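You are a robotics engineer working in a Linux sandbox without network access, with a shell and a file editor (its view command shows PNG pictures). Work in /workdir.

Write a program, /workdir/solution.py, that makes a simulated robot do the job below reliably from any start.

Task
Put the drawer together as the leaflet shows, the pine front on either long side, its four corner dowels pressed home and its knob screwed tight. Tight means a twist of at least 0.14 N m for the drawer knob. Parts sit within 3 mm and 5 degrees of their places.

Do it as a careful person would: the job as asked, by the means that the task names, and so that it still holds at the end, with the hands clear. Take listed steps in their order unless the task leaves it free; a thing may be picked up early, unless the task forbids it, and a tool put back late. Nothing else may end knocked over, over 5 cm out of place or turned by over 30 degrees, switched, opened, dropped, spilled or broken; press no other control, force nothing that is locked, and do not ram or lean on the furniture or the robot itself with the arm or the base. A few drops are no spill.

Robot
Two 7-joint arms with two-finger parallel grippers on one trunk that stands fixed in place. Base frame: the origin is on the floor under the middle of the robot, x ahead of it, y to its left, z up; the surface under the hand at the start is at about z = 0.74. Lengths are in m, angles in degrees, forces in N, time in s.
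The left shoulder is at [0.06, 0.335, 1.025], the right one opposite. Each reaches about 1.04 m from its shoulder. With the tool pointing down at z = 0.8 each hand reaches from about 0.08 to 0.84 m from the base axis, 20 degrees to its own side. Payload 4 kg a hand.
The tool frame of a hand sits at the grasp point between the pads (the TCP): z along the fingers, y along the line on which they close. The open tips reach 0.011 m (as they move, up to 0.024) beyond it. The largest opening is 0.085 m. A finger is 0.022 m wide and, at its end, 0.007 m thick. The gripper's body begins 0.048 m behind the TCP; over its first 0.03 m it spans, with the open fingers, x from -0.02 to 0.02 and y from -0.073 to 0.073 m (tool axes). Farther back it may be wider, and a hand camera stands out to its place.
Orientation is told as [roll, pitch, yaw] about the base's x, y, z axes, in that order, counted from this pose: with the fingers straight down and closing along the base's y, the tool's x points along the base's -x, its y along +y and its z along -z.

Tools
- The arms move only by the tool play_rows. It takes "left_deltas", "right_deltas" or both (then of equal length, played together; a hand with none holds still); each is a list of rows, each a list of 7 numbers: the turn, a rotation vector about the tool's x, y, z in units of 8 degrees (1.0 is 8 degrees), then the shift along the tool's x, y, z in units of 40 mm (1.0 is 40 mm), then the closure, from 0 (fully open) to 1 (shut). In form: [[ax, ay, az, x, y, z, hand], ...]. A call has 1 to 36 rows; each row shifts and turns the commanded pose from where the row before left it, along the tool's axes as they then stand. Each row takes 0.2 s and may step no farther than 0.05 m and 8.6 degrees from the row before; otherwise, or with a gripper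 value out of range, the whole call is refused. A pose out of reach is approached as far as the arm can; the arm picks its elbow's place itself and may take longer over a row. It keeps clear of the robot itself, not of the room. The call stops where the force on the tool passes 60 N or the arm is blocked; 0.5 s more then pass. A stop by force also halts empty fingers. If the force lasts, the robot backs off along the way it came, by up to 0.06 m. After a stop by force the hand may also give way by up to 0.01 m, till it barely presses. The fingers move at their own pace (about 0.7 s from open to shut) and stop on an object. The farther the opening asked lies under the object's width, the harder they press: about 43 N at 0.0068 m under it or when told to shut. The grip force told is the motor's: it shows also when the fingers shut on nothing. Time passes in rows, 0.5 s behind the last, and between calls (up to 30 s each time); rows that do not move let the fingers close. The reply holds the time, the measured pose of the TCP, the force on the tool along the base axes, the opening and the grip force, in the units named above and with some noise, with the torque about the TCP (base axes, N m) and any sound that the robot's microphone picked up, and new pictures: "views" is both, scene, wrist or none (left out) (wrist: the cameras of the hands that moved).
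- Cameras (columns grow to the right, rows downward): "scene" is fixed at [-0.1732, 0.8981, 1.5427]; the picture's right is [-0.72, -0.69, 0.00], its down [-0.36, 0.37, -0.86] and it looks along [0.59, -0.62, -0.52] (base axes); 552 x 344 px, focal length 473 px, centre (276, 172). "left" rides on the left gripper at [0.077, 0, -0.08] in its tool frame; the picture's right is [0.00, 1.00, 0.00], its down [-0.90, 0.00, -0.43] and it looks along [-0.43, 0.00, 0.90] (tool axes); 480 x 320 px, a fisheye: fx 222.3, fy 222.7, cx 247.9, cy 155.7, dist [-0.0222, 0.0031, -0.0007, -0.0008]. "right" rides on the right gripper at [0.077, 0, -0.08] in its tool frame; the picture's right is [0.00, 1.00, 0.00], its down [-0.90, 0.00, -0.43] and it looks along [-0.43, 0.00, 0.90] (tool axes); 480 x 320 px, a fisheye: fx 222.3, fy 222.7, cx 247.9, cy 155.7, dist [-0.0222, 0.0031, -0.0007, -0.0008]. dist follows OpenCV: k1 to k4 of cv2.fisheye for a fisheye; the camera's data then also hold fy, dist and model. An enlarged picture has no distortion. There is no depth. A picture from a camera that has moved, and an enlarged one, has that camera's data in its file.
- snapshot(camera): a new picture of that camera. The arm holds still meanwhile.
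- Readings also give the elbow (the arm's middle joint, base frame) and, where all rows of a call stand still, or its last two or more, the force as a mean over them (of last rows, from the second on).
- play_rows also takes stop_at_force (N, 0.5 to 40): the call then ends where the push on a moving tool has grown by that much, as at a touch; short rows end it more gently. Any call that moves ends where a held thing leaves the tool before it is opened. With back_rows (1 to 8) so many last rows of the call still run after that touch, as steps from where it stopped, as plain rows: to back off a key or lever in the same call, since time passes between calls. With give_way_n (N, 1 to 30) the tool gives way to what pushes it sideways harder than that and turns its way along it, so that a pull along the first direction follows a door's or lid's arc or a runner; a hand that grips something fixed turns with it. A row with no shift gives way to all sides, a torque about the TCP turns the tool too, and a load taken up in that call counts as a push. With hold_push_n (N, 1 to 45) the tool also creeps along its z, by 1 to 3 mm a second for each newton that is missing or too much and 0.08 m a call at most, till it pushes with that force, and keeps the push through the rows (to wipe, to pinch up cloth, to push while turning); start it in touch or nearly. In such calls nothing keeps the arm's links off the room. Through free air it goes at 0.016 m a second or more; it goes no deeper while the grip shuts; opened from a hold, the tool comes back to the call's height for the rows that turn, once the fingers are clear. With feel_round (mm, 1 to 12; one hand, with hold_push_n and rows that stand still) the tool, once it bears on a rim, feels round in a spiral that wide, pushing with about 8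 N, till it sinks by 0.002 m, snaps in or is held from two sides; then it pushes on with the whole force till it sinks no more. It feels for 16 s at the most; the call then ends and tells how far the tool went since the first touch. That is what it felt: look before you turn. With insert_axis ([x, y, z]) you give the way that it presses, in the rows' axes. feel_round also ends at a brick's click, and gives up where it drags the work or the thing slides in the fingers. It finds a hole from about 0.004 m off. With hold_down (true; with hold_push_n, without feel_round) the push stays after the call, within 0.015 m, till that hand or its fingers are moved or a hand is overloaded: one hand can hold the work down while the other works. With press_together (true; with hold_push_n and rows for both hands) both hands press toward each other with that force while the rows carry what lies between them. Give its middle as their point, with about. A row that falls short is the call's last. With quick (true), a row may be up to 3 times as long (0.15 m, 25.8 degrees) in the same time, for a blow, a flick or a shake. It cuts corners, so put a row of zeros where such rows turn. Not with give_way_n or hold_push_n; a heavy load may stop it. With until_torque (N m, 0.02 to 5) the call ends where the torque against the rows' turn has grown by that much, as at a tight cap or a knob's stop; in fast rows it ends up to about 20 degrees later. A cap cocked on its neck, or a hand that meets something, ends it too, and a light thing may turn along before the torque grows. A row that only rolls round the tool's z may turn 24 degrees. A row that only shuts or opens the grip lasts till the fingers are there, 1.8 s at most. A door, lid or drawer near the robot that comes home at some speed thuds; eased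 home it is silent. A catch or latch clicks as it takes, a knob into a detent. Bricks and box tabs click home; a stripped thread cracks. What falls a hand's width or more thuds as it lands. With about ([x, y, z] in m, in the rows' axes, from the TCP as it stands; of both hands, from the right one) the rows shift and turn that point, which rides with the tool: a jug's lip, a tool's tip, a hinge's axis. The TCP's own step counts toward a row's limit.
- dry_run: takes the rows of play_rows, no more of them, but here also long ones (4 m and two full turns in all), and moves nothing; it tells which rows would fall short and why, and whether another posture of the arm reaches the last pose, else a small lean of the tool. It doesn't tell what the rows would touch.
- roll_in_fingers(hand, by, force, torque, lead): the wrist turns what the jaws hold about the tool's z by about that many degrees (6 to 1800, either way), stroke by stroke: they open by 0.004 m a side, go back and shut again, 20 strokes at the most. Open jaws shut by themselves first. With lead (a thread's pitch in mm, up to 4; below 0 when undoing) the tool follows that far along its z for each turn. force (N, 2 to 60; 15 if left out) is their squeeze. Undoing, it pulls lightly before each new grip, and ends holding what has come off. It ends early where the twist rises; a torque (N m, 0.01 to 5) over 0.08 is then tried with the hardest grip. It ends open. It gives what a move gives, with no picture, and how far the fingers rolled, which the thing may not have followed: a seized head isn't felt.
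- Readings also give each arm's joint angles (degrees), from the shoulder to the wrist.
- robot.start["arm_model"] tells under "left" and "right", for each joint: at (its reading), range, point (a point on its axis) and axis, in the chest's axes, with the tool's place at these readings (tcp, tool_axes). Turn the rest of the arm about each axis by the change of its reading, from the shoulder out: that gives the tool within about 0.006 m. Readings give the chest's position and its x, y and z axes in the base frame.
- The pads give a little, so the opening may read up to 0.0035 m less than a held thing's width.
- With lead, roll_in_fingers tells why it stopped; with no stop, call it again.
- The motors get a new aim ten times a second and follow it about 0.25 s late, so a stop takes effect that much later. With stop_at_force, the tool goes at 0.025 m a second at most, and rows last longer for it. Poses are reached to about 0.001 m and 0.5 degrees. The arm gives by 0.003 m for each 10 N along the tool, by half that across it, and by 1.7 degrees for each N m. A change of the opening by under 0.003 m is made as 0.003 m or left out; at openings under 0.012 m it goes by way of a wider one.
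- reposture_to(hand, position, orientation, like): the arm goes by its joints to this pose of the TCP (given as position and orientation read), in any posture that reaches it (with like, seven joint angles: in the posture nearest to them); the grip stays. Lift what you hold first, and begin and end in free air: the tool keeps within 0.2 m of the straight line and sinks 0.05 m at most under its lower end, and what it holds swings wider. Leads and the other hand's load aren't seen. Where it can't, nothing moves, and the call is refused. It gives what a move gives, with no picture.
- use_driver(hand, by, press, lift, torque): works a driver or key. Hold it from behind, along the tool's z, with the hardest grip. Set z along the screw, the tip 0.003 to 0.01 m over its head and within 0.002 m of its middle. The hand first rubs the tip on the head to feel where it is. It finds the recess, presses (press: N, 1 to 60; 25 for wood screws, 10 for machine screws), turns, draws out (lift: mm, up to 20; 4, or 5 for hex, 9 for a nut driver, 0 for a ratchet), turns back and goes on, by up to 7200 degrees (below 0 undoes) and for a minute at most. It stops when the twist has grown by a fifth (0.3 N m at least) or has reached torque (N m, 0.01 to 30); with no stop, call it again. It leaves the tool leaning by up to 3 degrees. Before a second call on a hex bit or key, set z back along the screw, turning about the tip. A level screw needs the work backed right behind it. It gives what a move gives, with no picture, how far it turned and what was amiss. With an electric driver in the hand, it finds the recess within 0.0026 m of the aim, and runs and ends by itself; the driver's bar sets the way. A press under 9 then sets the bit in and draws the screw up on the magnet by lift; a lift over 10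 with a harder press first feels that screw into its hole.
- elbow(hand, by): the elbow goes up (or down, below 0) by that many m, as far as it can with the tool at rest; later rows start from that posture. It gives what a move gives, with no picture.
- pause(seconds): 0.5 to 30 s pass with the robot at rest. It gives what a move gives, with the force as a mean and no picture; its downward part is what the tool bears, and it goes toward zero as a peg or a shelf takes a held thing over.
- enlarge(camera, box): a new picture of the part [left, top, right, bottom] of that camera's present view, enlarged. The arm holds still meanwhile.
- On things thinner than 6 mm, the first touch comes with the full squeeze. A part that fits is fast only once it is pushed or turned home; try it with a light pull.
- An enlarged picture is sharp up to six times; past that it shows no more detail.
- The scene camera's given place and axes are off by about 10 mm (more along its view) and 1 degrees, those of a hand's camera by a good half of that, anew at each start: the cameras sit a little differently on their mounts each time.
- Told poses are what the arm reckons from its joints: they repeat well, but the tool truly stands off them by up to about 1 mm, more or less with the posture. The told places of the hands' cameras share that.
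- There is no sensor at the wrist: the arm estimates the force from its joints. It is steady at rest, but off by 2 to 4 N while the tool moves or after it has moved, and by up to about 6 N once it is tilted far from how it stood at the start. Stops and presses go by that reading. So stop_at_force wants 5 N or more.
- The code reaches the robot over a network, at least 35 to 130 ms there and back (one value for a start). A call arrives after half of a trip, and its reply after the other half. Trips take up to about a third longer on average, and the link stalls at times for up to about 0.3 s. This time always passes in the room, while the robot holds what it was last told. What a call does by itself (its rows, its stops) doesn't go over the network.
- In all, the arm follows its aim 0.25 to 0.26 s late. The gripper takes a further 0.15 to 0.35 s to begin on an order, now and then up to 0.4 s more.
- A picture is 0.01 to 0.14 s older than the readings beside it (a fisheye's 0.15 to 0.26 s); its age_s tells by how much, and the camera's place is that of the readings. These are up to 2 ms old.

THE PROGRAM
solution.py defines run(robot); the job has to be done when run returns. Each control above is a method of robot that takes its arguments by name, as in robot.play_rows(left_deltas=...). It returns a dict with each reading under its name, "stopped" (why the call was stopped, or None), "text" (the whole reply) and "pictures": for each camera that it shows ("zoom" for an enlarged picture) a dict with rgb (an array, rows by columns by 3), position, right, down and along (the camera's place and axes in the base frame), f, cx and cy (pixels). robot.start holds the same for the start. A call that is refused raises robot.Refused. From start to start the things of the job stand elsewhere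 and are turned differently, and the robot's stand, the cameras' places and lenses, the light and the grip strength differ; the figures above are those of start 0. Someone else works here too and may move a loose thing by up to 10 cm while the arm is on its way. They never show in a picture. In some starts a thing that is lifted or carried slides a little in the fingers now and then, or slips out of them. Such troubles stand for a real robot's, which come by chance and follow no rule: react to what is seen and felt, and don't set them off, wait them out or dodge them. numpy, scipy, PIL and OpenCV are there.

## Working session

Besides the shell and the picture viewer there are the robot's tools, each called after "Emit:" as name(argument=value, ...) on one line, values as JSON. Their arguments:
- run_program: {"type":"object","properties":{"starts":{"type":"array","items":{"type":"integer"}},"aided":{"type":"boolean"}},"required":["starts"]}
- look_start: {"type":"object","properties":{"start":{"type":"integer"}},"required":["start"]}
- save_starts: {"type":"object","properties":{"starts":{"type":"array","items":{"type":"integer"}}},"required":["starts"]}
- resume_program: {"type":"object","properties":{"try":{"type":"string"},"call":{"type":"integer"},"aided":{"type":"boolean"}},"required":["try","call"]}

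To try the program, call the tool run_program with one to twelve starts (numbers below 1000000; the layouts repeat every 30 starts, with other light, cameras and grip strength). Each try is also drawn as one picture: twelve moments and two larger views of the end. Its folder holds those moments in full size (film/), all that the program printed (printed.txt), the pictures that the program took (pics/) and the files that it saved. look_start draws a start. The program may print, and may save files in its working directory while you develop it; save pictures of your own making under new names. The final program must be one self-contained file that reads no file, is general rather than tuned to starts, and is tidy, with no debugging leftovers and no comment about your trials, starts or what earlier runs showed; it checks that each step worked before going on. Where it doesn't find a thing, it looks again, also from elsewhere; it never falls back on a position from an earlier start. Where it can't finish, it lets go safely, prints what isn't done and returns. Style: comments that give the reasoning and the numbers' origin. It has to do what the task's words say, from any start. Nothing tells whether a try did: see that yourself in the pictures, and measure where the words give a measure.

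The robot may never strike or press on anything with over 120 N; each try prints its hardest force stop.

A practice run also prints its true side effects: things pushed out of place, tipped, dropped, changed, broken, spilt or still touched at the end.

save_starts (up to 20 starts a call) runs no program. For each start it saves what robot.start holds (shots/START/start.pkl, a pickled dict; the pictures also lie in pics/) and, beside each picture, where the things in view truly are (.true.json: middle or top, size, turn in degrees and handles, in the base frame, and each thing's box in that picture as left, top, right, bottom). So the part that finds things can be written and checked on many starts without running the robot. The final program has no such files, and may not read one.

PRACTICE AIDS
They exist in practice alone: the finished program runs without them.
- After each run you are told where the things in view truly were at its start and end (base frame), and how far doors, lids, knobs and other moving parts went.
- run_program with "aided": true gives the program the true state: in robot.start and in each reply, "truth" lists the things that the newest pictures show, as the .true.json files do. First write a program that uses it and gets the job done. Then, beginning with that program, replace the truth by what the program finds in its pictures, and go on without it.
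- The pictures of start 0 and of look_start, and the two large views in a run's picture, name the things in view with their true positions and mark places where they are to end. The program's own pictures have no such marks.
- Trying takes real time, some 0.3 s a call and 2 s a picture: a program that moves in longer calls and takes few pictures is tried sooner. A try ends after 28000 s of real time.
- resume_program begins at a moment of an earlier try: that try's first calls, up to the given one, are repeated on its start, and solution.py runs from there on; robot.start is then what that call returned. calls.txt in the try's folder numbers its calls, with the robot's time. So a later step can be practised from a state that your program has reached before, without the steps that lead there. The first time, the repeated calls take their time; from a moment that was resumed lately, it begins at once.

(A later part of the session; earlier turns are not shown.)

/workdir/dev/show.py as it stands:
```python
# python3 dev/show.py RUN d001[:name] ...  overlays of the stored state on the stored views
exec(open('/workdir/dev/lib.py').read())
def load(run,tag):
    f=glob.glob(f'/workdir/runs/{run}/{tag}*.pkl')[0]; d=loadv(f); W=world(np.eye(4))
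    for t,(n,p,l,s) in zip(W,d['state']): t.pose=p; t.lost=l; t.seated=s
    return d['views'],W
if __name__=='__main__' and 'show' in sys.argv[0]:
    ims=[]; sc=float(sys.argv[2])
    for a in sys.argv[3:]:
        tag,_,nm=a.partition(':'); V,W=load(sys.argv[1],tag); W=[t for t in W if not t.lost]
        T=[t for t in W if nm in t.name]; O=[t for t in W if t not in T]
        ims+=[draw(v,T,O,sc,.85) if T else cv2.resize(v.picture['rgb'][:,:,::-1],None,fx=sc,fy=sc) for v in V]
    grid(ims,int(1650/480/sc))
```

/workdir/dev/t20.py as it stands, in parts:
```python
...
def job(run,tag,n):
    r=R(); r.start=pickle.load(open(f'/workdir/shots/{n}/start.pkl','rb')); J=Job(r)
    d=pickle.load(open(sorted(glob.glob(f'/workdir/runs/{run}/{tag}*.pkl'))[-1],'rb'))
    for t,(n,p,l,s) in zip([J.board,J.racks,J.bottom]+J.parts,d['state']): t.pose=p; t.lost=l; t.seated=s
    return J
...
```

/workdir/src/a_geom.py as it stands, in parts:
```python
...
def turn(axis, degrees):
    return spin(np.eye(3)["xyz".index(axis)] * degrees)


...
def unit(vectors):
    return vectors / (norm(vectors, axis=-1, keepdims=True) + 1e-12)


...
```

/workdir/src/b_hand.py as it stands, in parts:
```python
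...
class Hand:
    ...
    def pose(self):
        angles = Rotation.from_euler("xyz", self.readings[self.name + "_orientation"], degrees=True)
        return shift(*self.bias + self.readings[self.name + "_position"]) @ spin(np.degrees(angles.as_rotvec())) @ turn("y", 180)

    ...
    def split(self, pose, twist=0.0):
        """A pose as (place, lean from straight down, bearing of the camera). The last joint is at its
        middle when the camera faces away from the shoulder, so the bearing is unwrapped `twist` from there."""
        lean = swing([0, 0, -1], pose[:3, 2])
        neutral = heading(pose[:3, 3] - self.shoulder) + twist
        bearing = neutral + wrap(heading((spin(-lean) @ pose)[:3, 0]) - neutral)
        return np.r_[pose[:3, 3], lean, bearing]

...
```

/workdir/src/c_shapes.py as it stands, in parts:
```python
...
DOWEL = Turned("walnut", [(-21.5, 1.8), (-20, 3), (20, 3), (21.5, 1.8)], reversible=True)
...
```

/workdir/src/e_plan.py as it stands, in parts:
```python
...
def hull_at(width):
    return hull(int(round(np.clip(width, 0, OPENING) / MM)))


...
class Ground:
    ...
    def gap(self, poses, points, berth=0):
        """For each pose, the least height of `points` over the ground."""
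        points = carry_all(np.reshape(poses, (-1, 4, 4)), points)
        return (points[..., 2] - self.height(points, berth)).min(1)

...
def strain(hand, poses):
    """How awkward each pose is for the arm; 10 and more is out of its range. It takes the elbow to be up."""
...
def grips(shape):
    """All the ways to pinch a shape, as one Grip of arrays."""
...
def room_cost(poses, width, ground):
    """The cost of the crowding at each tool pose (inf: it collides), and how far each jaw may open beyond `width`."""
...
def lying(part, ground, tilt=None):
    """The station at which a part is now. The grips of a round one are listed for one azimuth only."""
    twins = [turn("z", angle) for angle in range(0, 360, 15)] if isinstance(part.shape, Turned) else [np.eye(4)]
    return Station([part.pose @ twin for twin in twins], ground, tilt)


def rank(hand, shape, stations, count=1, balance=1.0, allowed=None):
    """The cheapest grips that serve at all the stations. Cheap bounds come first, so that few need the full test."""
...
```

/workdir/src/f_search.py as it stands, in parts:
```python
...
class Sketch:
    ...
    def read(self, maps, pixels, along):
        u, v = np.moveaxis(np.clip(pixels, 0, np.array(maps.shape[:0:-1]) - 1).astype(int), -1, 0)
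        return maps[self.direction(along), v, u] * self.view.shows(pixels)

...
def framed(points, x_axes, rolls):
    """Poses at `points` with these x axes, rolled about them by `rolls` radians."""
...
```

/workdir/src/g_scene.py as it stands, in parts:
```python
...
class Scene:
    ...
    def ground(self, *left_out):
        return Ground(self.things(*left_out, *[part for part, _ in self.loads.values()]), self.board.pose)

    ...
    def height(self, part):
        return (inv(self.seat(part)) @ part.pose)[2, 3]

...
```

```bash
cd /workdir && awk '/INSTALL dowel 1/{p=1} p' runs/038_start25/log.txt | cut -c1-210 | head -90
```

```text
[228 484s 471r] INSTALL dowel 1 [665.4 283.7 780.5] x[100   0   0] z[  0   0 100]
[228 484s 472r]  pick cost 0.9 w6 [7. 7.] grip [-3.8  0.  29.5] x[97  0 26] z[ 26   0 -97] | left [662.7 281.  810.1] lean[ 10.6 -10.7] b45 left [501.    4.7 840.5] lean[-15.   0.] b-90
[230 492s 477r]   confirm dowel 1  [-0.3  0.3 -0.2  0.3  0.1  0. ] [11. 88.] 
[236 500s 483r]   grasp 5.9 [-0.6 -0.5  2.8]
[240 516s 498r]   watch right [ 329.8 -100.   946.1] lean[14.8  2.6] b100
[242 516s 500r]   sight [-0.5 -0.   0.  -0.6  0.8 -0.2] [18. 57.] rel seat [-0.9  1.  58.4] d018_sight
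[246 519s 504r]   sight [ 0.6  1.3 -0.6  0.7 -1.   0.2] [17. 75.] rel seat [-0.9 -0.7 47.3] d019_sight
[248 524s 513r]   let go [-0.1  0.1 17.8] [-0.5 -0.6  2.3]
[252 527s 517r]   inspect 0.6 [0.1 0.  0.6 0.  0.1 0. ] [7.48, 0.81] d020_inspect
[254 533s 524r]    stop left stopped in row 8 (left hand): the force on the tool changed by as much as w F [-0.6  0.9  2.6] w 0.0
[258 539s 539r]     heard: snap
[259 541s 542r]   pressed heard: snap  29/845.6:-0,-0,1 8/838.2:-1,1,3 0/837.8:-2,0,11 -6/837.7:-4,1,20 -11/837.5:-4,1,28 -16/836.5:-6,2,36 -48/862.6:-0,0,1 [ 46.  42.  17.  80. -14.  59.  11.]
[259 541s 542r] INSTALL dowel 2 [715.4 283.5 780.6] x[100   0   0] z[  0  -1 100]
[259 541s 543r]  pick cost 0.9 w6 [7. 7.] grip [-3.8  0.  29.5] x[97  0 26] z[ 26   0 -97] | left [712.7 286.  810.2] lean[-10.2 -10.6] b-45 left [627.1   4.  840.5] lean[-13.   -7.5] b-60
[261 545s 545r]   confirm dowel 2  [-0.3  0.2 -0.2 -0.2  0.1  0. ] [11. 87.] 
[267 554s 550r]   grasp 5.9 [-0.1 -0.2  1.4]
[270 562s 557r]   UNWIND right [ 552.3 -132.   868.6] lean[ 52. -30.] b60 [-0.3 -0.6 -0.5 -0.  -0.  -0.2] [ -10.   44.   -6.  124. -107.   52.  168.] 2.2
[272 567s 561r]     reposture_to right [-11.  27.  -7. 121. -92.  49. 142.] [-50.  50. -71. 119. -47.   6. 110.] [-0.1  0.9  0.5 -0.1  0.   0.5]
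[274 575s 568r]     right hand SHORT: row 1 [-29.  50. -33. 123.  71. -33.  -3.]
[274 575s 568r]     elbow right [-48.  74. -71. 122. -35. -11. 116.] [-29.  50. -33. 123.  71. -33.  -3.] [-0.2 -0.5 -0.1  0.   0.  -0.1]
[274 575s 568r]   watch right [ 552.2 -132.   868.5] lean[ 52.1 -30.3] b60
[276 575s 569r]   sight [-0.4 -0.1  0.8  0.3  0.3  0.1] [18. 55.] rel seat [-0.3  0.3 57.1] d021_sight
[282 580s 575r]   register [-1.  -0.7  0.1 -0.  -0.1 -0. ] [-2.   0.7 -0.1 -0.1 -0.  -0.3]
[282 580s 575r]   sight [-0.8 -0.1  0.4 -0.1  0.6 -0. ] [20. 56.] rel seat [ 0.1  1.3 45.2] d022_sight
[287 589s 586r]   let go [ 0.6  0.1 17.4] [-0.7  0.6  2. ]
[291 592s 591r]   register [-0.4 -0.1  0.7 -0.  -0.1 -0. ] [-0.4  2.3 -0.8 -0.1  0.  -0. ]
[291 592s 591r]   inspect 1.3 [-0.2  0.1  1.3 -0.1 -0.1 -0. ] [7.35, 0.77] d023_inspect
[293 598s 597r]    stop left stopped in row 9 (left hand): the force on the tool changed by as much as w F [0.9 0.  1.7] w 0.0
[297 603s 612r]     heard: snap
[298 605s 615r]   pressed heard: snap  30/846.2:0,0,1 8/838.2:1,0,2 0/837.8:1,-1,8 -6/837.8:-0,0,16 -11/837.4:1,0,21 -16/836.3:0,1,28 -49/863.2:-1,0,-0 [ 36.  57.  18.  48. -15.  76.   8.]
[298 605s 615r] INSTALL dowel 3 [715.5 321.6 780.7] x[100   0   0] z[  0   0 100]
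[298 605s 616r]  pick cost 0.9 w6 [7. 7.] grip [-3.8  0.  29.5] x[97  0 26] z[ 26   0 -97] | left [712.2 323.5 810.2] lean[ -7.5 -13. ] b-30 left [625.6 218.7 840.5] lean[ -0. -15.] b-0
[300 609s 619r]   confirm dowel 3  [-0.3  0.4 -0.4  0.1  0.1  0. ] [12. 85.] 
[304 616s 624r]   grasp 5.9 [ 0.5 -0.7  1.6]
[306 619s 629r]    stop left stopped in row 7 (left hand): the held thing left the tool; the commanded p F [-0.3 -0.6  0.9] w 0.0
[306 619s 629r] RECOVER dowel 3 Mishap('the left hand was stopped: stopped in row 7 (left hand): the held thing left the tool; the commanded pose is now the measured one')
[308 622s 632r]  survey [636.3 227.2 764. ]
[316 636s 643r]   follow racks [-0.6  0.3  0.   0.  -0.  -0.1] [645.  70.  73.]
[316 636s 643r]   follow bottom [-0.3 -0.5  0.   0.   0.  -0.1] [564.  67.  75.]
[318 643s 651r]   seek dowel 3 ('[693.2 229.  758.4] x[  -1   -1 -100] z[-90 -43   2]', [45.02, 0.53]) d024_seek
[318 643s 651r] INSTALL dowel 3 [693.2 229.  758.4] x[  -1   -1 -100] z[-90 -43   2]
[318 643s 653r] RECOVER dowel 3 Mishap('there is no room to grip the dowel 3')
[319 648s 655r]  survey [693.2 229.  764. ]
[327 660s 665r]   follow racks [-0.5  0.2  0.   0.  -0.  -0.1] [716.  68.  69.]
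[327 660s 665r]   follow bottom [-0.  -0.1  0.   0.   0.   0.1] [388.  76.  76.]
[327 660s 666r]   confirm dowel 3  [-0.9 -0.2  0.3  0.1 -0.2  0.6] [43. 59.] 
[327 660s 666r] INSTALL dowel 3 [692.3 228.8 758.7] x[  -1   -1 -100] z[-90 -44   1]
[327 660s 667r] RECOVER dowel 3 Mishap('there is no room to grip the dowel 3')
[328 664s 669r]  survey [692.3 228.8 764. ]
[336 678s 681r]   follow racks [-0.5  0.2  0.   0.  -0.  -0.1] [716.  67.  69.]
[336 678s 681r]   follow bottom [ 0. -0.  0.  0.  0.  0.] [387.  78.  78.]
[336 678s 681r]   confirm dowel 3  [-0.1  0.   0.2  0.  -0.1 -0. ] [43. 58.] 
[336 678s 681r] INSTALL dowel 3 [692.2 228.8 759. ] x[  -1   -1 -100] z[-90 -44   1]
[336 678s 683r] RECOVER dowel 3 Mishap('there is no room to grip the dowel 3')
[337 682s 685r]  survey [692.2 228.8 764. ]
[345 696s 695r]   follow racks [-0.5  0.2  0.   0.  -0.  -0.1] [716.  67.  69.]
[345 696s 696r]   follow bottom [-0.  -0.1  0.   0.   0.   0. ] [391.  78.  78.]
[345 696s 696r]   confirm dowel 3  [-0.1 -0.   0.   0.  -0.   0.1] [43. 58.] 
[345 696s 696r] INSTALL dowel 3 [692.1 228.7 759. ] x[  -1   -1 -100] z[-90 -44   1]
[345 696s 697r] RECOVER dowel 3 Mishap('there is no room to grip the dowel 3')
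[346 700s 699r]  survey [692.1 228.7 764. ]
[354 714s 710r]   follow racks [-0.5  0.2  0.   0.  -0.  -0.1] [713.  66.  67.]
[354 714s 710r]   follow bottom [-0.1 -0.1  0.   0.  -0.  -0. ] [388.  76.  77.]
[354 714s 710r]   confirm dowel 3  [-0.  -0.1  0.   0.1 -0.1  0.3] [43. 57.] 
[354 714s 710r] INSTALL dowel 3 [692.1 228.7 759. ] x[  -1    0 -100] z[-89 -45   1]
[354 714s 712r] RECOVER dowel 3 Mishap('there is no room to grip the dowel 3')
[355 718s 714r]  survey [692.1 228.7 764. ]
[363 732s 723r]   follow racks [-0.5  0.2  0.   0.  -0.  -0.1] [716.  68.  69.]
[363 732s 723r]   follow bottom [-0.  -0.1  0.  -0.  -0.  -0. ] [389.  77.  77.]
[363 732s 724r]   confirm dowel 3  [-0.  -0.   0.   0.1 -0.1 -0.1] [43. 58.] 
[363 732s 724r] INSTALL dowel 3 [692.  228.7 759. ] x[  -1    0 -100] z[-89 -45   1]
[363 732s 725r] RECOVER dowel 3 Mishap('there is no room to grip the dowel 3')
[364 736s 727r]  survey [692.  228.7 764. ]
[372 750s 736r]   follow racks [-0.7  0.3  0.   0.  -0.  -0.1] [716.  64.  66.]
[372 750s 736r]   follow bottom [-0.1 -0.1  0.   0.  -0.  -0. ] [393.  76.  76.]
[372 750s 737r]   confirm dowel 3  [-0.   0.  -0.1  0.  -0.   0.1] [43. 57.] 
[372 750s 737r] INSTALL dowel 3 [692.  228.7 758.9] x[   0    0 -100] z[-89 -45   1]
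[372 750s 738r] RECOVER dowel 3 Mishap('there is no room to grip the dowel 3')
[373 754s 740r]  survey [692.  228.7 764. ]
[381 768s 749r]   follow racks [-0.7  0.2  0.   0.  -0.  -0.1] [720.  65.  68.]
[381 768s 749r]   follow bottom [-0.2 -0.1  0.   0.   0.  -0. ] [387.  76.  77.]
[381 768s 750r]   confirm dowel 3  [ 0.1 -0.  -0.   0.  -0.1 -0.2] [43. 62.] 
[381 768s 750r] INSTALL dowel 3 [692.1 228.7 758.9] x[   0    0 -100] z[-90 -45   0]
[381 768s 751r] RECOVER dowel 3 Mishap('there is no room to grip the dowel 3')
[382 772s 753r]  survey [692.1 228.7 764. ]
[390 785s 762r]   follow racks [-0.8  0.3  0.   0.  -0.  -0.1] [717.  64.  68.]
[390 785s 762r]   follow bottom [-0.2 -0.   0.   0.   0.  -0. ] [388.  76.  77.]
[390 785s 763r]   confirm dowel 3  [ 0.1  0.1 -0.1  0.  -0.1 -0.2] [43. 61.] 
[390 785s 763r] INSTALL dowel 3 [692.2 228.8 758.8] x[   0    0 -100] z[-90 -44   0]
[390 785s 764r] RECOVER dowel 3 Mishap('there is no room to grip the dowel 3')
```

```bash
cd /workdir && python3 dev/show.py 038_start25 1.0 d024:x && ls runs/038_start25/*.pkl | tail -3; cat dev/t20.py | head -30; cat dev/t23.py | head -30
```

```text
runs/038_start25/d022_sight.pkl
runs/038_start25/d023_inspect.pkl
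runs/038_start25/d024_seek.pkl
exec(open('/workdir/dev/show.py').read().split("if __name__")[0])
class R: pass
def job(run,tag,n):
    r=R(); r.start=pickle.load(open(f'/workdir/shots/{n}/start.pkl','rb')); J=Job(r)
    d=pickle.load(open(sorted(glob.glob(f'/workdir/runs/{run}/{tag}*.pkl'))[-1],'rb'))
    for t,(n,p,l,s) in zip([J.board,J.racks,J.bottom]+J.parts,d['state']): t.pose=p; t.lost=l; t.seated=s
    return J
if 't20' in sys.argv[0]:
  for run,n in(('032_start1',1),('032_start6',6)):
    J=job(run,'d*inspect',n); k=J.parts[-1]; g=J.ground(k); print(k.pose[:3,3])
    here=Station([k.pose],g,None); there=Station([J.seat(k,k.release)@t for t in KNOB.twins],g,50)
    for h in J.hands:
        for nm,st in(('here',[here]),('there',[there]),('both',[here,there])):
            c=rank(h,KNOB,st,3); print(h.name,nm,[(round(x.cost,1),np.round(x.grip[:3,2],1).tolist(),np.round(x.grip[:3,0],1).tolist()) for x in c])
exec(open('/workdir/dev/t20.py').read().split("if 't20'")[0])
def layout(n):
    r=R(); r.start=pickle.load(open(f'/workdir/shots/{n}/start.pkl','rb')); J=Job(r)
    T=[t for c in ('left','right','scene') for t in json.load(open(f'/workdir/shots/{n}/pics/000_{c}.true.json'))['things']]
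    l=max([t['centre'] for t in T if 'long' in t['name']],key=lambda c:c[1]); D=shift(l[0]-.055,l[1]+.16,.764)
    for t in (J.board,J.racks,J.bottom): t.pose=D
    for p in J.parts:
        p.pose=D@p.slot
        for t in T:
            if p.name in('trough','knob','back') and p.name in t['name']: p.pose=shift(*t['centre'])@turn('z',t['yaw'])
    return J
if 't23' in sys.argv[0]:
  for n in range(30):
    J=layout(n); out=[]
    for p in J.parts:
        if p.shape in(KNOB,DOWEL):
            g=J.ground(p); here=lying(p,g); there=Station([J.seat(p,p.release)@t for t in p.shape.twins],g,50 if p.shape is KNOB else 20)
            c=cheapest(c for h in J.hands for c in rank(h,p.shape,[here,there]))
            if p.shape is DOWEL:
                pt=J.seat(p)[:3,3]+[0,0,.022]; s=min(strain(h,up(.02)@aiming(pt+[0,0,.024],heading(pt-h.shoulder))) for h in J.hands)
                out.append(f"{c.cost:.1f}{c.hand.name[0]}/{s:.1f}" if c else 'NONE')
            else: out.append(f"knob {((p.middle-J.bottom.middle)*1e3).round()[:2]} "+(f"{c.cost:.1f}{c.hand.name[0]} th{np.degrees(np.arccos(-c.grip[2,2])):.0f} {np.array(c.spares)*1e3}" if c else 'NONE'))
        p.pose=J.seat(p); p.seated=True
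    print(n,J.bottom.middle[:2],*out)
```

View /workdir/pics/m1.png

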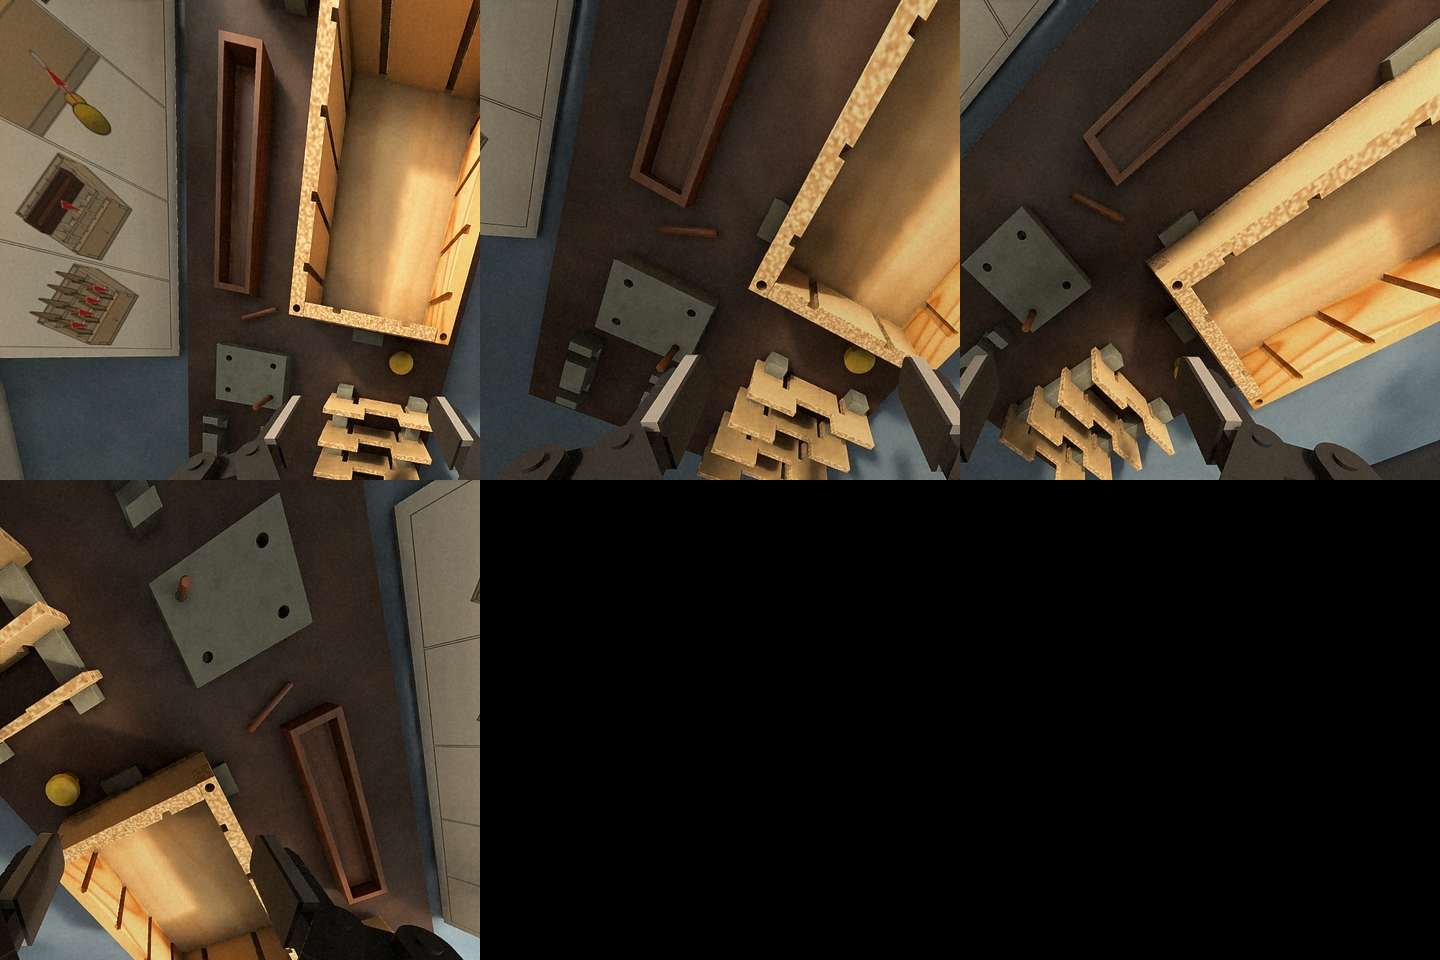

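```bash
cd /workdir && cat > dev/t30.py <<'EOF'
exec(open('/workdir/dev/t20.py').read().split("if 't20'")[0])
J=job('038_start25','d024',25); p=J.parts[6]; p.lost=False
z=unit(np.array([-.9,-.43,0.01])); p.pose=framed(np.array([[.6932,.229,.7584]]),z[None],np.zeros(1))[0]@turn('y',90)
g=J.ground(p); here=lying(p,g); G=grips(DOWEL); print(len(G.pose), np.unique(G.width), J.board.pose[2,3], g.height(p.middle))
for h in J.hands:
    print(h.name,[round(c.cost,1) for c in rank(h,DOWEL,[here],3,.2)])
    poses=(np.array(here.poses)[:,None]@G.pose).reshape(-1,4,4)
    ok=(poses[:,2,2]<-.2)&(strain(h,poses)<10); print(' reach',ok.sum())
    poses=poses[ok]; sh=hull_at(.006)
    a=g.gap(poses,sh.corners); b=g.gap(poses,sh.finger_points); c=g.gap(poses,sh.arm_points)
    print(' corners',(a>0).sum(),'fingers',(b>.0003).sum(),b.max(),'arm',((b>.0003)&(c>0)).sum())
    cost,sp=room_cost(poses,.006,g); print(' room',np.isfinite(cost).sum())
    for k in np.argsort(-b)[:4]: print(poses[k][:3,3]*1e3,poses[k][:3,2],poses[k][:3,1],b[k]*1e3,c[k]*1e3)
EOF
python3 dev/t30.py
```

```text
4980 [0.01 0.01 0.01] 0.7639769121765928 0.7549769
left [np.float64(3.1), np.float64(3.1), np.float64(3.5)]
 reach 24338
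 corners 284 fingers 224 0.0015658246638626805 arm 192
 room 70
[671.73 218.78 780.59] [-0.01 -0.01 -1.  ] [ 0.43 -0.9   0.  ] 1.5658246638626805 19.4497281720426
[671.73 218.78 780.59] [-0.01 -0.01 -1.  ] [-0.43  0.9  -0.  ] 1.5658246638626805 19.4497281720426
[671.73 218.78 780.59] [-0.01 -0.01 -1.  ] [-0.43  0.9  -0.  ] 1.5658246638626805 19.4497281720426
[671.73 218.78 780.59] [-0.01 -0.01 -1.  ] [ 0.43 -0.9   0.  ] 1.5658246638626805 19.4497281720426
right []
 reach 9160
 corners 44 fingers 28 0.0007208726644960528 arm 0
 room 0
[664.25 215.2  777.35] [ 0.78  0.37 -0.51] [-0.43  0.9  -0.  ] 0.7208726644960528 -63.55555516079059
[664.25 215.2  777.35] [ 0.78  0.37 -0.51] [ 0.43 -0.9   0.  ] 0.7208726644960528 -47.458667370028685
[664.25 215.2  777.35] [ 0.78  0.37 -0.51] [ 0.43 -0.9   0.  ] 0.7208726644960528 -47.458667370028685
[664.25 215.2  777.35] [ 0.78  0.37 -0.51] [-0.43  0.9  -0.  ] 0.7208726644960528 -63.55555516079059
```

```bash
cd /workdir && sed -n '1,5p;135,186p' runs/038_start13/log.txt | cut -c1-200; sed -n '350,358p' runs/038_start13/calls.txt | cut -c1-250; grep -n -B12 -A3 "RECOVER" runs/038_start25/log.txt | head -30 | cut -c1-220
```

```text
[9 27s 16r]     right hand SHORT: row 1 [ 23.  38. -21. 122. -18. -28.  25.]
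[9 27s 16r]     elbow right [  0.  53. -58. 122. -45. -45.  67.] [ 23.  38. -21. 122. -18. -28.  25.] [-0.7 -0.4 -0.3 -0.1  0.   0. ]
[13 37s 22r]   UNWIND right [ 360. -420. 1000.] lean[-0.  0.] b0 [-0.2  0.4  1.2 -0.1 -0.2 -0.4] [ -81.   17.  -78.  110. -162.  -67.  175.] 0.0
[15 55s 31r]     reposture_to right [ -88.   21.  -93.  101. -159.  -80.  171.] [-29.   4. -12. 111.   1.  64.  16.] [  0.   -0.9 -61.2  -0.   -0.2  -0.1]
[22 69s 39r]     left hand SHORT: row 1 [  68.   43.   21.  104.   52.   39. -124.]
[317 561s 630r] INSTALL long divider 1 [670.6 -49.5 780. ] x[100   0   0] z[  0   1 100]
[317 561s 631r]  pick cost 1.4 w6 [7. 7.] grip [-1.9  0.  35.2] x[87  0 50] z[ 50   0 -87] | left [668.7 -49.2 815.2] lean[ -0.3 -30. ] b0 left [646.  112.3 821.2] lean[-30.   -0.1] b-90
[320 570s 637r]   confirm long divider 1  [-0.3 -0.2  0.4 -0.1 -0.1 -0. ] [66. 95.] 
[324 576s 642r]   grasp 6.1 [-1.  2. -1.]
[327 588s 655r]   watch right [467.7  63.7 928.9] lean[ 28.9 -34.5] b40
[329 588s 657r]   sight [-0.6 -0.6 -0.5  0.4 -0.2 -0.1] [90. 83.] rel seat [ 0.7  1.2 63.6] d031_sight
[329 588s 657r]   flips [29.5  9.8  9.8 29.5]
[333 591s 661r]   sight [-0.1  0.   0.3 -0.   0.1  0.2] [78. 85.] rel seat [-0.1 -0.5 53. ] d032_sight
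[338 602s 675r]   let go [ 0.1 -0.4 -0.1] [1.1 2.1 0.5]
[342 606s 679r]   inspect -0.1 [-0.1 -0.2 -0.1  0.  -1.   0. ] [96.01, 0.8] d033_inspect
[342 606s 679r] INSTALL long divider 2 [670.7 -87.3 780. ] x[100   0   0] z[  0   0 100]
[342 606s 680r]  pick cost 0.9 w6 [7. 7.] grip [-1.9  0.  35.2] x[87  0 50] z[ 50   0 -87] | right [668.8 -87.3 815.2] lean[  0.1 -30. ] b0 right [586.  108.3 821.2] lean[30.   0.1] b90
[344 611s 683r]   confirm long divider 2  [-0.3 -0.1  0.1 -0.3  0.   0. ] [62. 97.] 
[348 617s 688r]   grasp 6.1 [-0.2 -1.1  0.1]
[351 627s 699r]     right hand SHORT: row 16 (row 16: joint 7 at its end (1 is at the shoulder); short by 0.013 m and 5.0 degrees) [   1.   85. -110.   71.  -88.  -87.  175.]
[353 634s 706r]     right hand SHORT: row 1 [  16.   40.  -19.   88. -132.  -36.  116.]
[353 634s 706r]     elbow right [  -7.   80. -100.   86.  -70.  -95.  103.] [  16.   40.  -19.   88. -132.  -36.  116.] [-0.6  0.4 -0.2  0.  -0.  -0. ]
[353 634s 706r]   UNWIND right [586.  108.7 884.7] lean[29.9  0.1] b90 [  82.4 -195.9   15.6   -0.1   -0.1  -89.9] [  16.   40.  -19.   88. -132.  -36.  116.] 0.1
[355 640s 712r]     right hand SHORT: row 15 (row 15: joint 7 at its end (1 is at the shoulder); short by 0.006 m and 3.0 degrees) [   2.   86. -114.   74.  -87.  -90.  175.]
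[357 648s 717r]     right hand SHORT: row 1 [  14.   24.  -30.  101. -132.  -43.  109.]
[357 648s 717r]     elbow right [  -9.   64. -101.  101.  -87.  -97.   88.] [  14.   24.  -30.  101. -132.  -43.  109.] [ 0.   0.5 -0.2 -0.  -0.  -0. ]
[357 648s 717r]   UNWIND right [586.  108.7 884.7] lean[29.9  0.1] b90 [ -35.4 -196.3   95.1    0.1   -0.4  -89.7] [  14.   24.  -30.  101. -132.  -43.  109.] 0.1
[359 653s 722r]     right hand SHORT: row 15 (row 15: joint 7 at its end (1 is at the shoulder); short by 0.007 m and 3.0 degrees) [   2.   86. -116.   74.  -87.  -91.  175.]
[361 660s 727r]     right hand SHORT: row 1 [  11.   20.  -34.   94. -139.  -52.  118.]
[361 660s 727r]     elbow right [  -9.   58. -103.   94.  -93.  -98.   94.] [  11.   20.  -34.   94. -139.  -52.  118.] [ 0.   0.3  0.2  0.  -0.1  0.1]
[361 660s 727r] RECOVER long divider 2 Mishap('the right arm cannot get there')
[362 661s 728r]  set down right [423.8 228.7 800.1] lean[29.6 -5.3] b80
[364 668s 733r]     right hand SHORT: row 1 [  26.   56.  -43.   88. -129.  -24.  171.]
[364 668s 733r]     elbow right [  22.   61.  -53.   88. -115.  -30.  163.] [  26.   56.  -43.   88. -129.  -24.  171.] [ 0.3  0.2  0.5 -0.  -0.1 -0.1]
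[364 668s 733r]   UNWIND right [423.8 228.7 812.1] lean[29.6 -5.3] b80 [ 0.3 -1.1 -0.6  0.1 -0.2  0.1] [  26.   56.  -43.   88. -129.  -24.  171.] 0.4
[367 674s 738r]     right hand SHORT: row 1 [  28.   56.  -41.   88. -134.  -23.  175.]
[367 674s 738r]     elbow right [  21.   63.  -58.   88. -110.  -34.  160.] [  28.   56.  -41.   88. -134.  -23.  175.] [-0.1  0.1  0.2  0.1 -0.1 -0. ]
[367 674s 738r]   UNWIND right [423.8 228.7 812.1] lean[29.6 -5.3] b80 [-0.7  0.2  0.2 -0.1 -0.1  0.1] [  28.   56.  -41.   88. -134.  -23.  175.] 0.4
[370 680s 742r]     right hand SHORT: row 1 [  26.   57.  -44.   88. -128.  -25.  170.]
[370 680s 742r]     elbow right [  21.   63.  -57.   88. -112.  -33.  160.] [  26.   57.  -44.   88. -128.  -25.  170.] [ 0.1  0.   0.4 -0.   0.  -0. ]
[371 682s 744r]    stop right stopped in row 6 (right hand): the force on the tool changed by as much as  F [0.5 0.6 1.1] w 6.1
[371 682s 744r]   let go [-161.1  120.   -23.6] [0.5 0.6 1.1]
[374 686s 747r]  survey [424.9 230.2 764. ]
[376 693s 750r]     right hand SHORT: row 1 [ -81.   21.  -83.  110. -158.  -69.  171.]
[376 693s 750r]     elbow right [ -80.   37.  -99.  110. -143.  -79.  151.] [ -81.   21.  -83.  110. -158.  -69.  171.] [-0.1  0.1 -0.3  0.   0.  -0. ]
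[376 693s 750r]   UNWIND right [ 360. -420. 1000.] lean[-0.  0.] b0 [ 0.3  0.1 -0.1  0.   0.   0.1] [ -81.   21.  -83.  110. -158.  -69.  171.] 0.0
[378 705s 755r]     reposture_to right [ -86.   26.  -97.  102. -154.  -82.  165.] [-33.   5. -17. 111.   1.  65.  15.] [  0.   -0.3 -60.    0.1   0.2  -0.4]
[387 721s 764r]   follow racks [ 0.4  0.6  0.   0.  -0.   0.1] [602.  58.  62.]
[387 721s 765r]   follow bottom [-0.2  0.3  0.   0.   0.   0.1] [611.  60.  62.]
[387 721s 770r]   seek long divider 2 ('[425.1 229.5 762.2] x[-17 -99   0] z[  0   0 100]', [323.23, 0.85]) d034_seek
[387 721s 770r] INSTALL long divider 2 [425.1 229.5 762.2] x[-17 -99   0] z[  0   0 100]
[387 721s 770r]  pick cost 1.1 w6 [7. 7.] grip [11.3  0.  35.5] x[-87   0  50] z[-50   0 -87] | right [423.3 218.5 797.7] lean[29.5 -5. ] b80 right [586.   98.9 821.5] lean[30.   0.1] b90
[390 735s 776r]   confirm long divider 2  [-0.4  0.2 -0.  -0.1 -0.6 -0.1] [67. 95.] 
[394 741s 779r]   grasp 6.1 [ 0.3 -1.5 -0.5]
[397 747s 783r]     right hand SHORT: row 1 [ 21.  50. -13.  69. -21.  50.  74.]
[397 747s 783r]     elbow right [  6.  58. -48.  68.  18.  49.  49.] [ 21.  50. -13.  69. -21.  50.  74.] [-0.1  0.1  0.4  0.  -0.1  0.1]
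[398 752s 787r]   watch left [444.7 225.1 960.4] lean[0. 0.] b-120
350 622.9 s play_rows
351 627.1 s play_rows
352 630.7 s play_rows
353 634.3 s elbow
354 636.0 s play_rows
355 640.4 s play_rows
356 644.2 s play_rows
357 647.6 s elbow
358 648.8 s play_rows
48-[123 255s 207r]   grasp 12.1 [ 1.2 -0.1  1.4]
49-[126 264s 215r]     right hand SHORT: row 15 (row 15: joint 7 at its end (1 is at the shoulder); short by 0.009 m and 4.0 degrees) [  -0.   89. -113.   72.  -83.  -89.  175.]
50-[128 271s 222r]     right hand SHORT: row 1 [  23.   33.   -5.  103. -135.  -23.  114.]
51-[128 271s 222r]     elbow right [ -14.   80. -100.  102.  -72.  -97.   94.] [  23.   33.   -5.  103. -135.  -23.  114.] [ 0.1  1.   0.1  0.1 -0.1 -0.1]
52-[128 271s 222r]   UNWIND right [629.1 102.7 855.1] lean[29.8 -0.2] b90 [ -16.7 -232.3   28.3    0.    -0.1  -90.2] [  23.   33.   -5.  103. -135.  -23.  114.] 0.5
53-[130 277s 227r]     right hand SHORT: row 14 (row 14: joint 7 at its end (1 is at the shoulder); short by 0.005 m and 2.0 degrees) [   0.   86. -114.   72.  -86.  -90.  176.]
54-[132 284s 233r]     right hand SHORT: row 1 [   9.   21.  -29.  105. -135.  -39.  114.]
55-[132 284s 233r]     elbow right [ -14.   66. -105.  104.  -87.  -99.   89.] [   9.   21.  -29.  105. -135.  -39.  114.] [ 0.   0.5  0.2  0.1 -0.1  0. ]
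56-[132 284s 233r]   UNWIND right [629.1 102.7 855.1] lean[29.8 -0.2] b90 [ -79.9 -231.3  125.4    0.1   -0.1  -90.4] [   9.   21.  -29.  105. -135.  -39.  114.] 0.5
57-[134 289s 238r]     right hand SHORT: row 14 (row 14: joint 7 at its end (1 is at the shoulder); short by 0.007 m and 2.0 degrees) [  -1.   82. -110.   71.  -91.  -88.  175.]
58-[136 296s 244r]     right hand SHORT: row 1 [   6.   17.  -33.   98. -143.  -48.  124.]
59-[136 296s 244r]     elbow right [ -15.   58. -106.   97.  -94.  -98.   95.] [   6.   17.  -33.   98. -143.  -48.  124.] [-0.1  0.   0.1  0.2 -0.1 -0. ]
60:[136 296s 244r] RECOVER back Mishap('the right arm cannot get there')
61-[137 297s 245r]  set down right [374.  223.8 794.1] lean[29.3 -5.5] b80
62-[139 304s 251r]     right hand SHORT: row 1 [  34.   51.  -33.   96. -133.  -15.  166.]
63-[139 304s 251r]     elbow right [  30.   54.  -41.   96. -118.  -20.  154.] [  34.   51.  -33.   96. -133.  -15.  166.] [ 0.   0.1  0.   0.   0.1 -0.1]
--
126-[282 580s 575r]   sight [-0.8 -0.1  0.4 -0.1  0.6 -0. ] [20. 56.] rel seat [ 0.1  1.3 45.2] d022_sight
127-[287 589s 586r]   let go [ 0.6  0.1 17.4] [-0.7  0.6  2. ]
128-[291 592s 591r]   register [-0.4 -0.1  0.7 -0.  -0.1 -0. ] [-0.4  2.3 -0.8 -0.1  0.  -0. ]
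129-[291 592s 591r]   inspect 1.3 [-0.2  0.1  1.3 -0.1 -0.1 -0. ] [7.35, 0.77] d023_inspect
130-[293 598s 597r]    stop left stopped in row 9 (left hand): the force on the tool changed by as much as w F [0.9 0.  1.7] w 0.0
131-[297 603s 612r]     heard: snap
132-[298 605s 615r]   pressed heard: snap  30/846.2:0,0,1 8/838.2:1,0,2 0/837.8:1,-1,8 -6/837.8:-0,0,16 -11/837.4:1,0,21 -16/836.3:0,1,28 -49/863.2:-1,0,-0 [ 36.  57.  18.  48. -15.  76.   8.]
133-[298 605s 615r] INSTALL dowel 3 [715.5 321.6 780.7] x[100   0   0] z[  0   0 100]
134-[298 605s 616r]  pick cost 0.9 w6 [7. 7.] grip [-3.8  0.  29.5] x[97  0 26] z[ 26   0 -97] | left [712.2 323.5 810.2] lean[ -7.5 -13. ] b-30 left [625.6 218.7 840.5] lean[ -0. -15.] b-0
135-[300 609s 619r]   confirm dowel 3  [-0.3  0.4 -0.4  0.1  0.1  0. ] [12. 85.] 
136-[304 616s 624r]   grasp 5.9 [ 0.5 -0.7  1.6]
137-[306 619s 629r]    stop left stopped in row 7 (left hand): the held thing left the tool; the commanded p F [-0.3 -0.6  0.9] w 0.0
138:[306 619s 629r] RECOVER dowel 3 Mishap('the left hand was stopped: stopped in row 7 (left hand): the held thing left the tool; the commanded pose is now the measured one')
```

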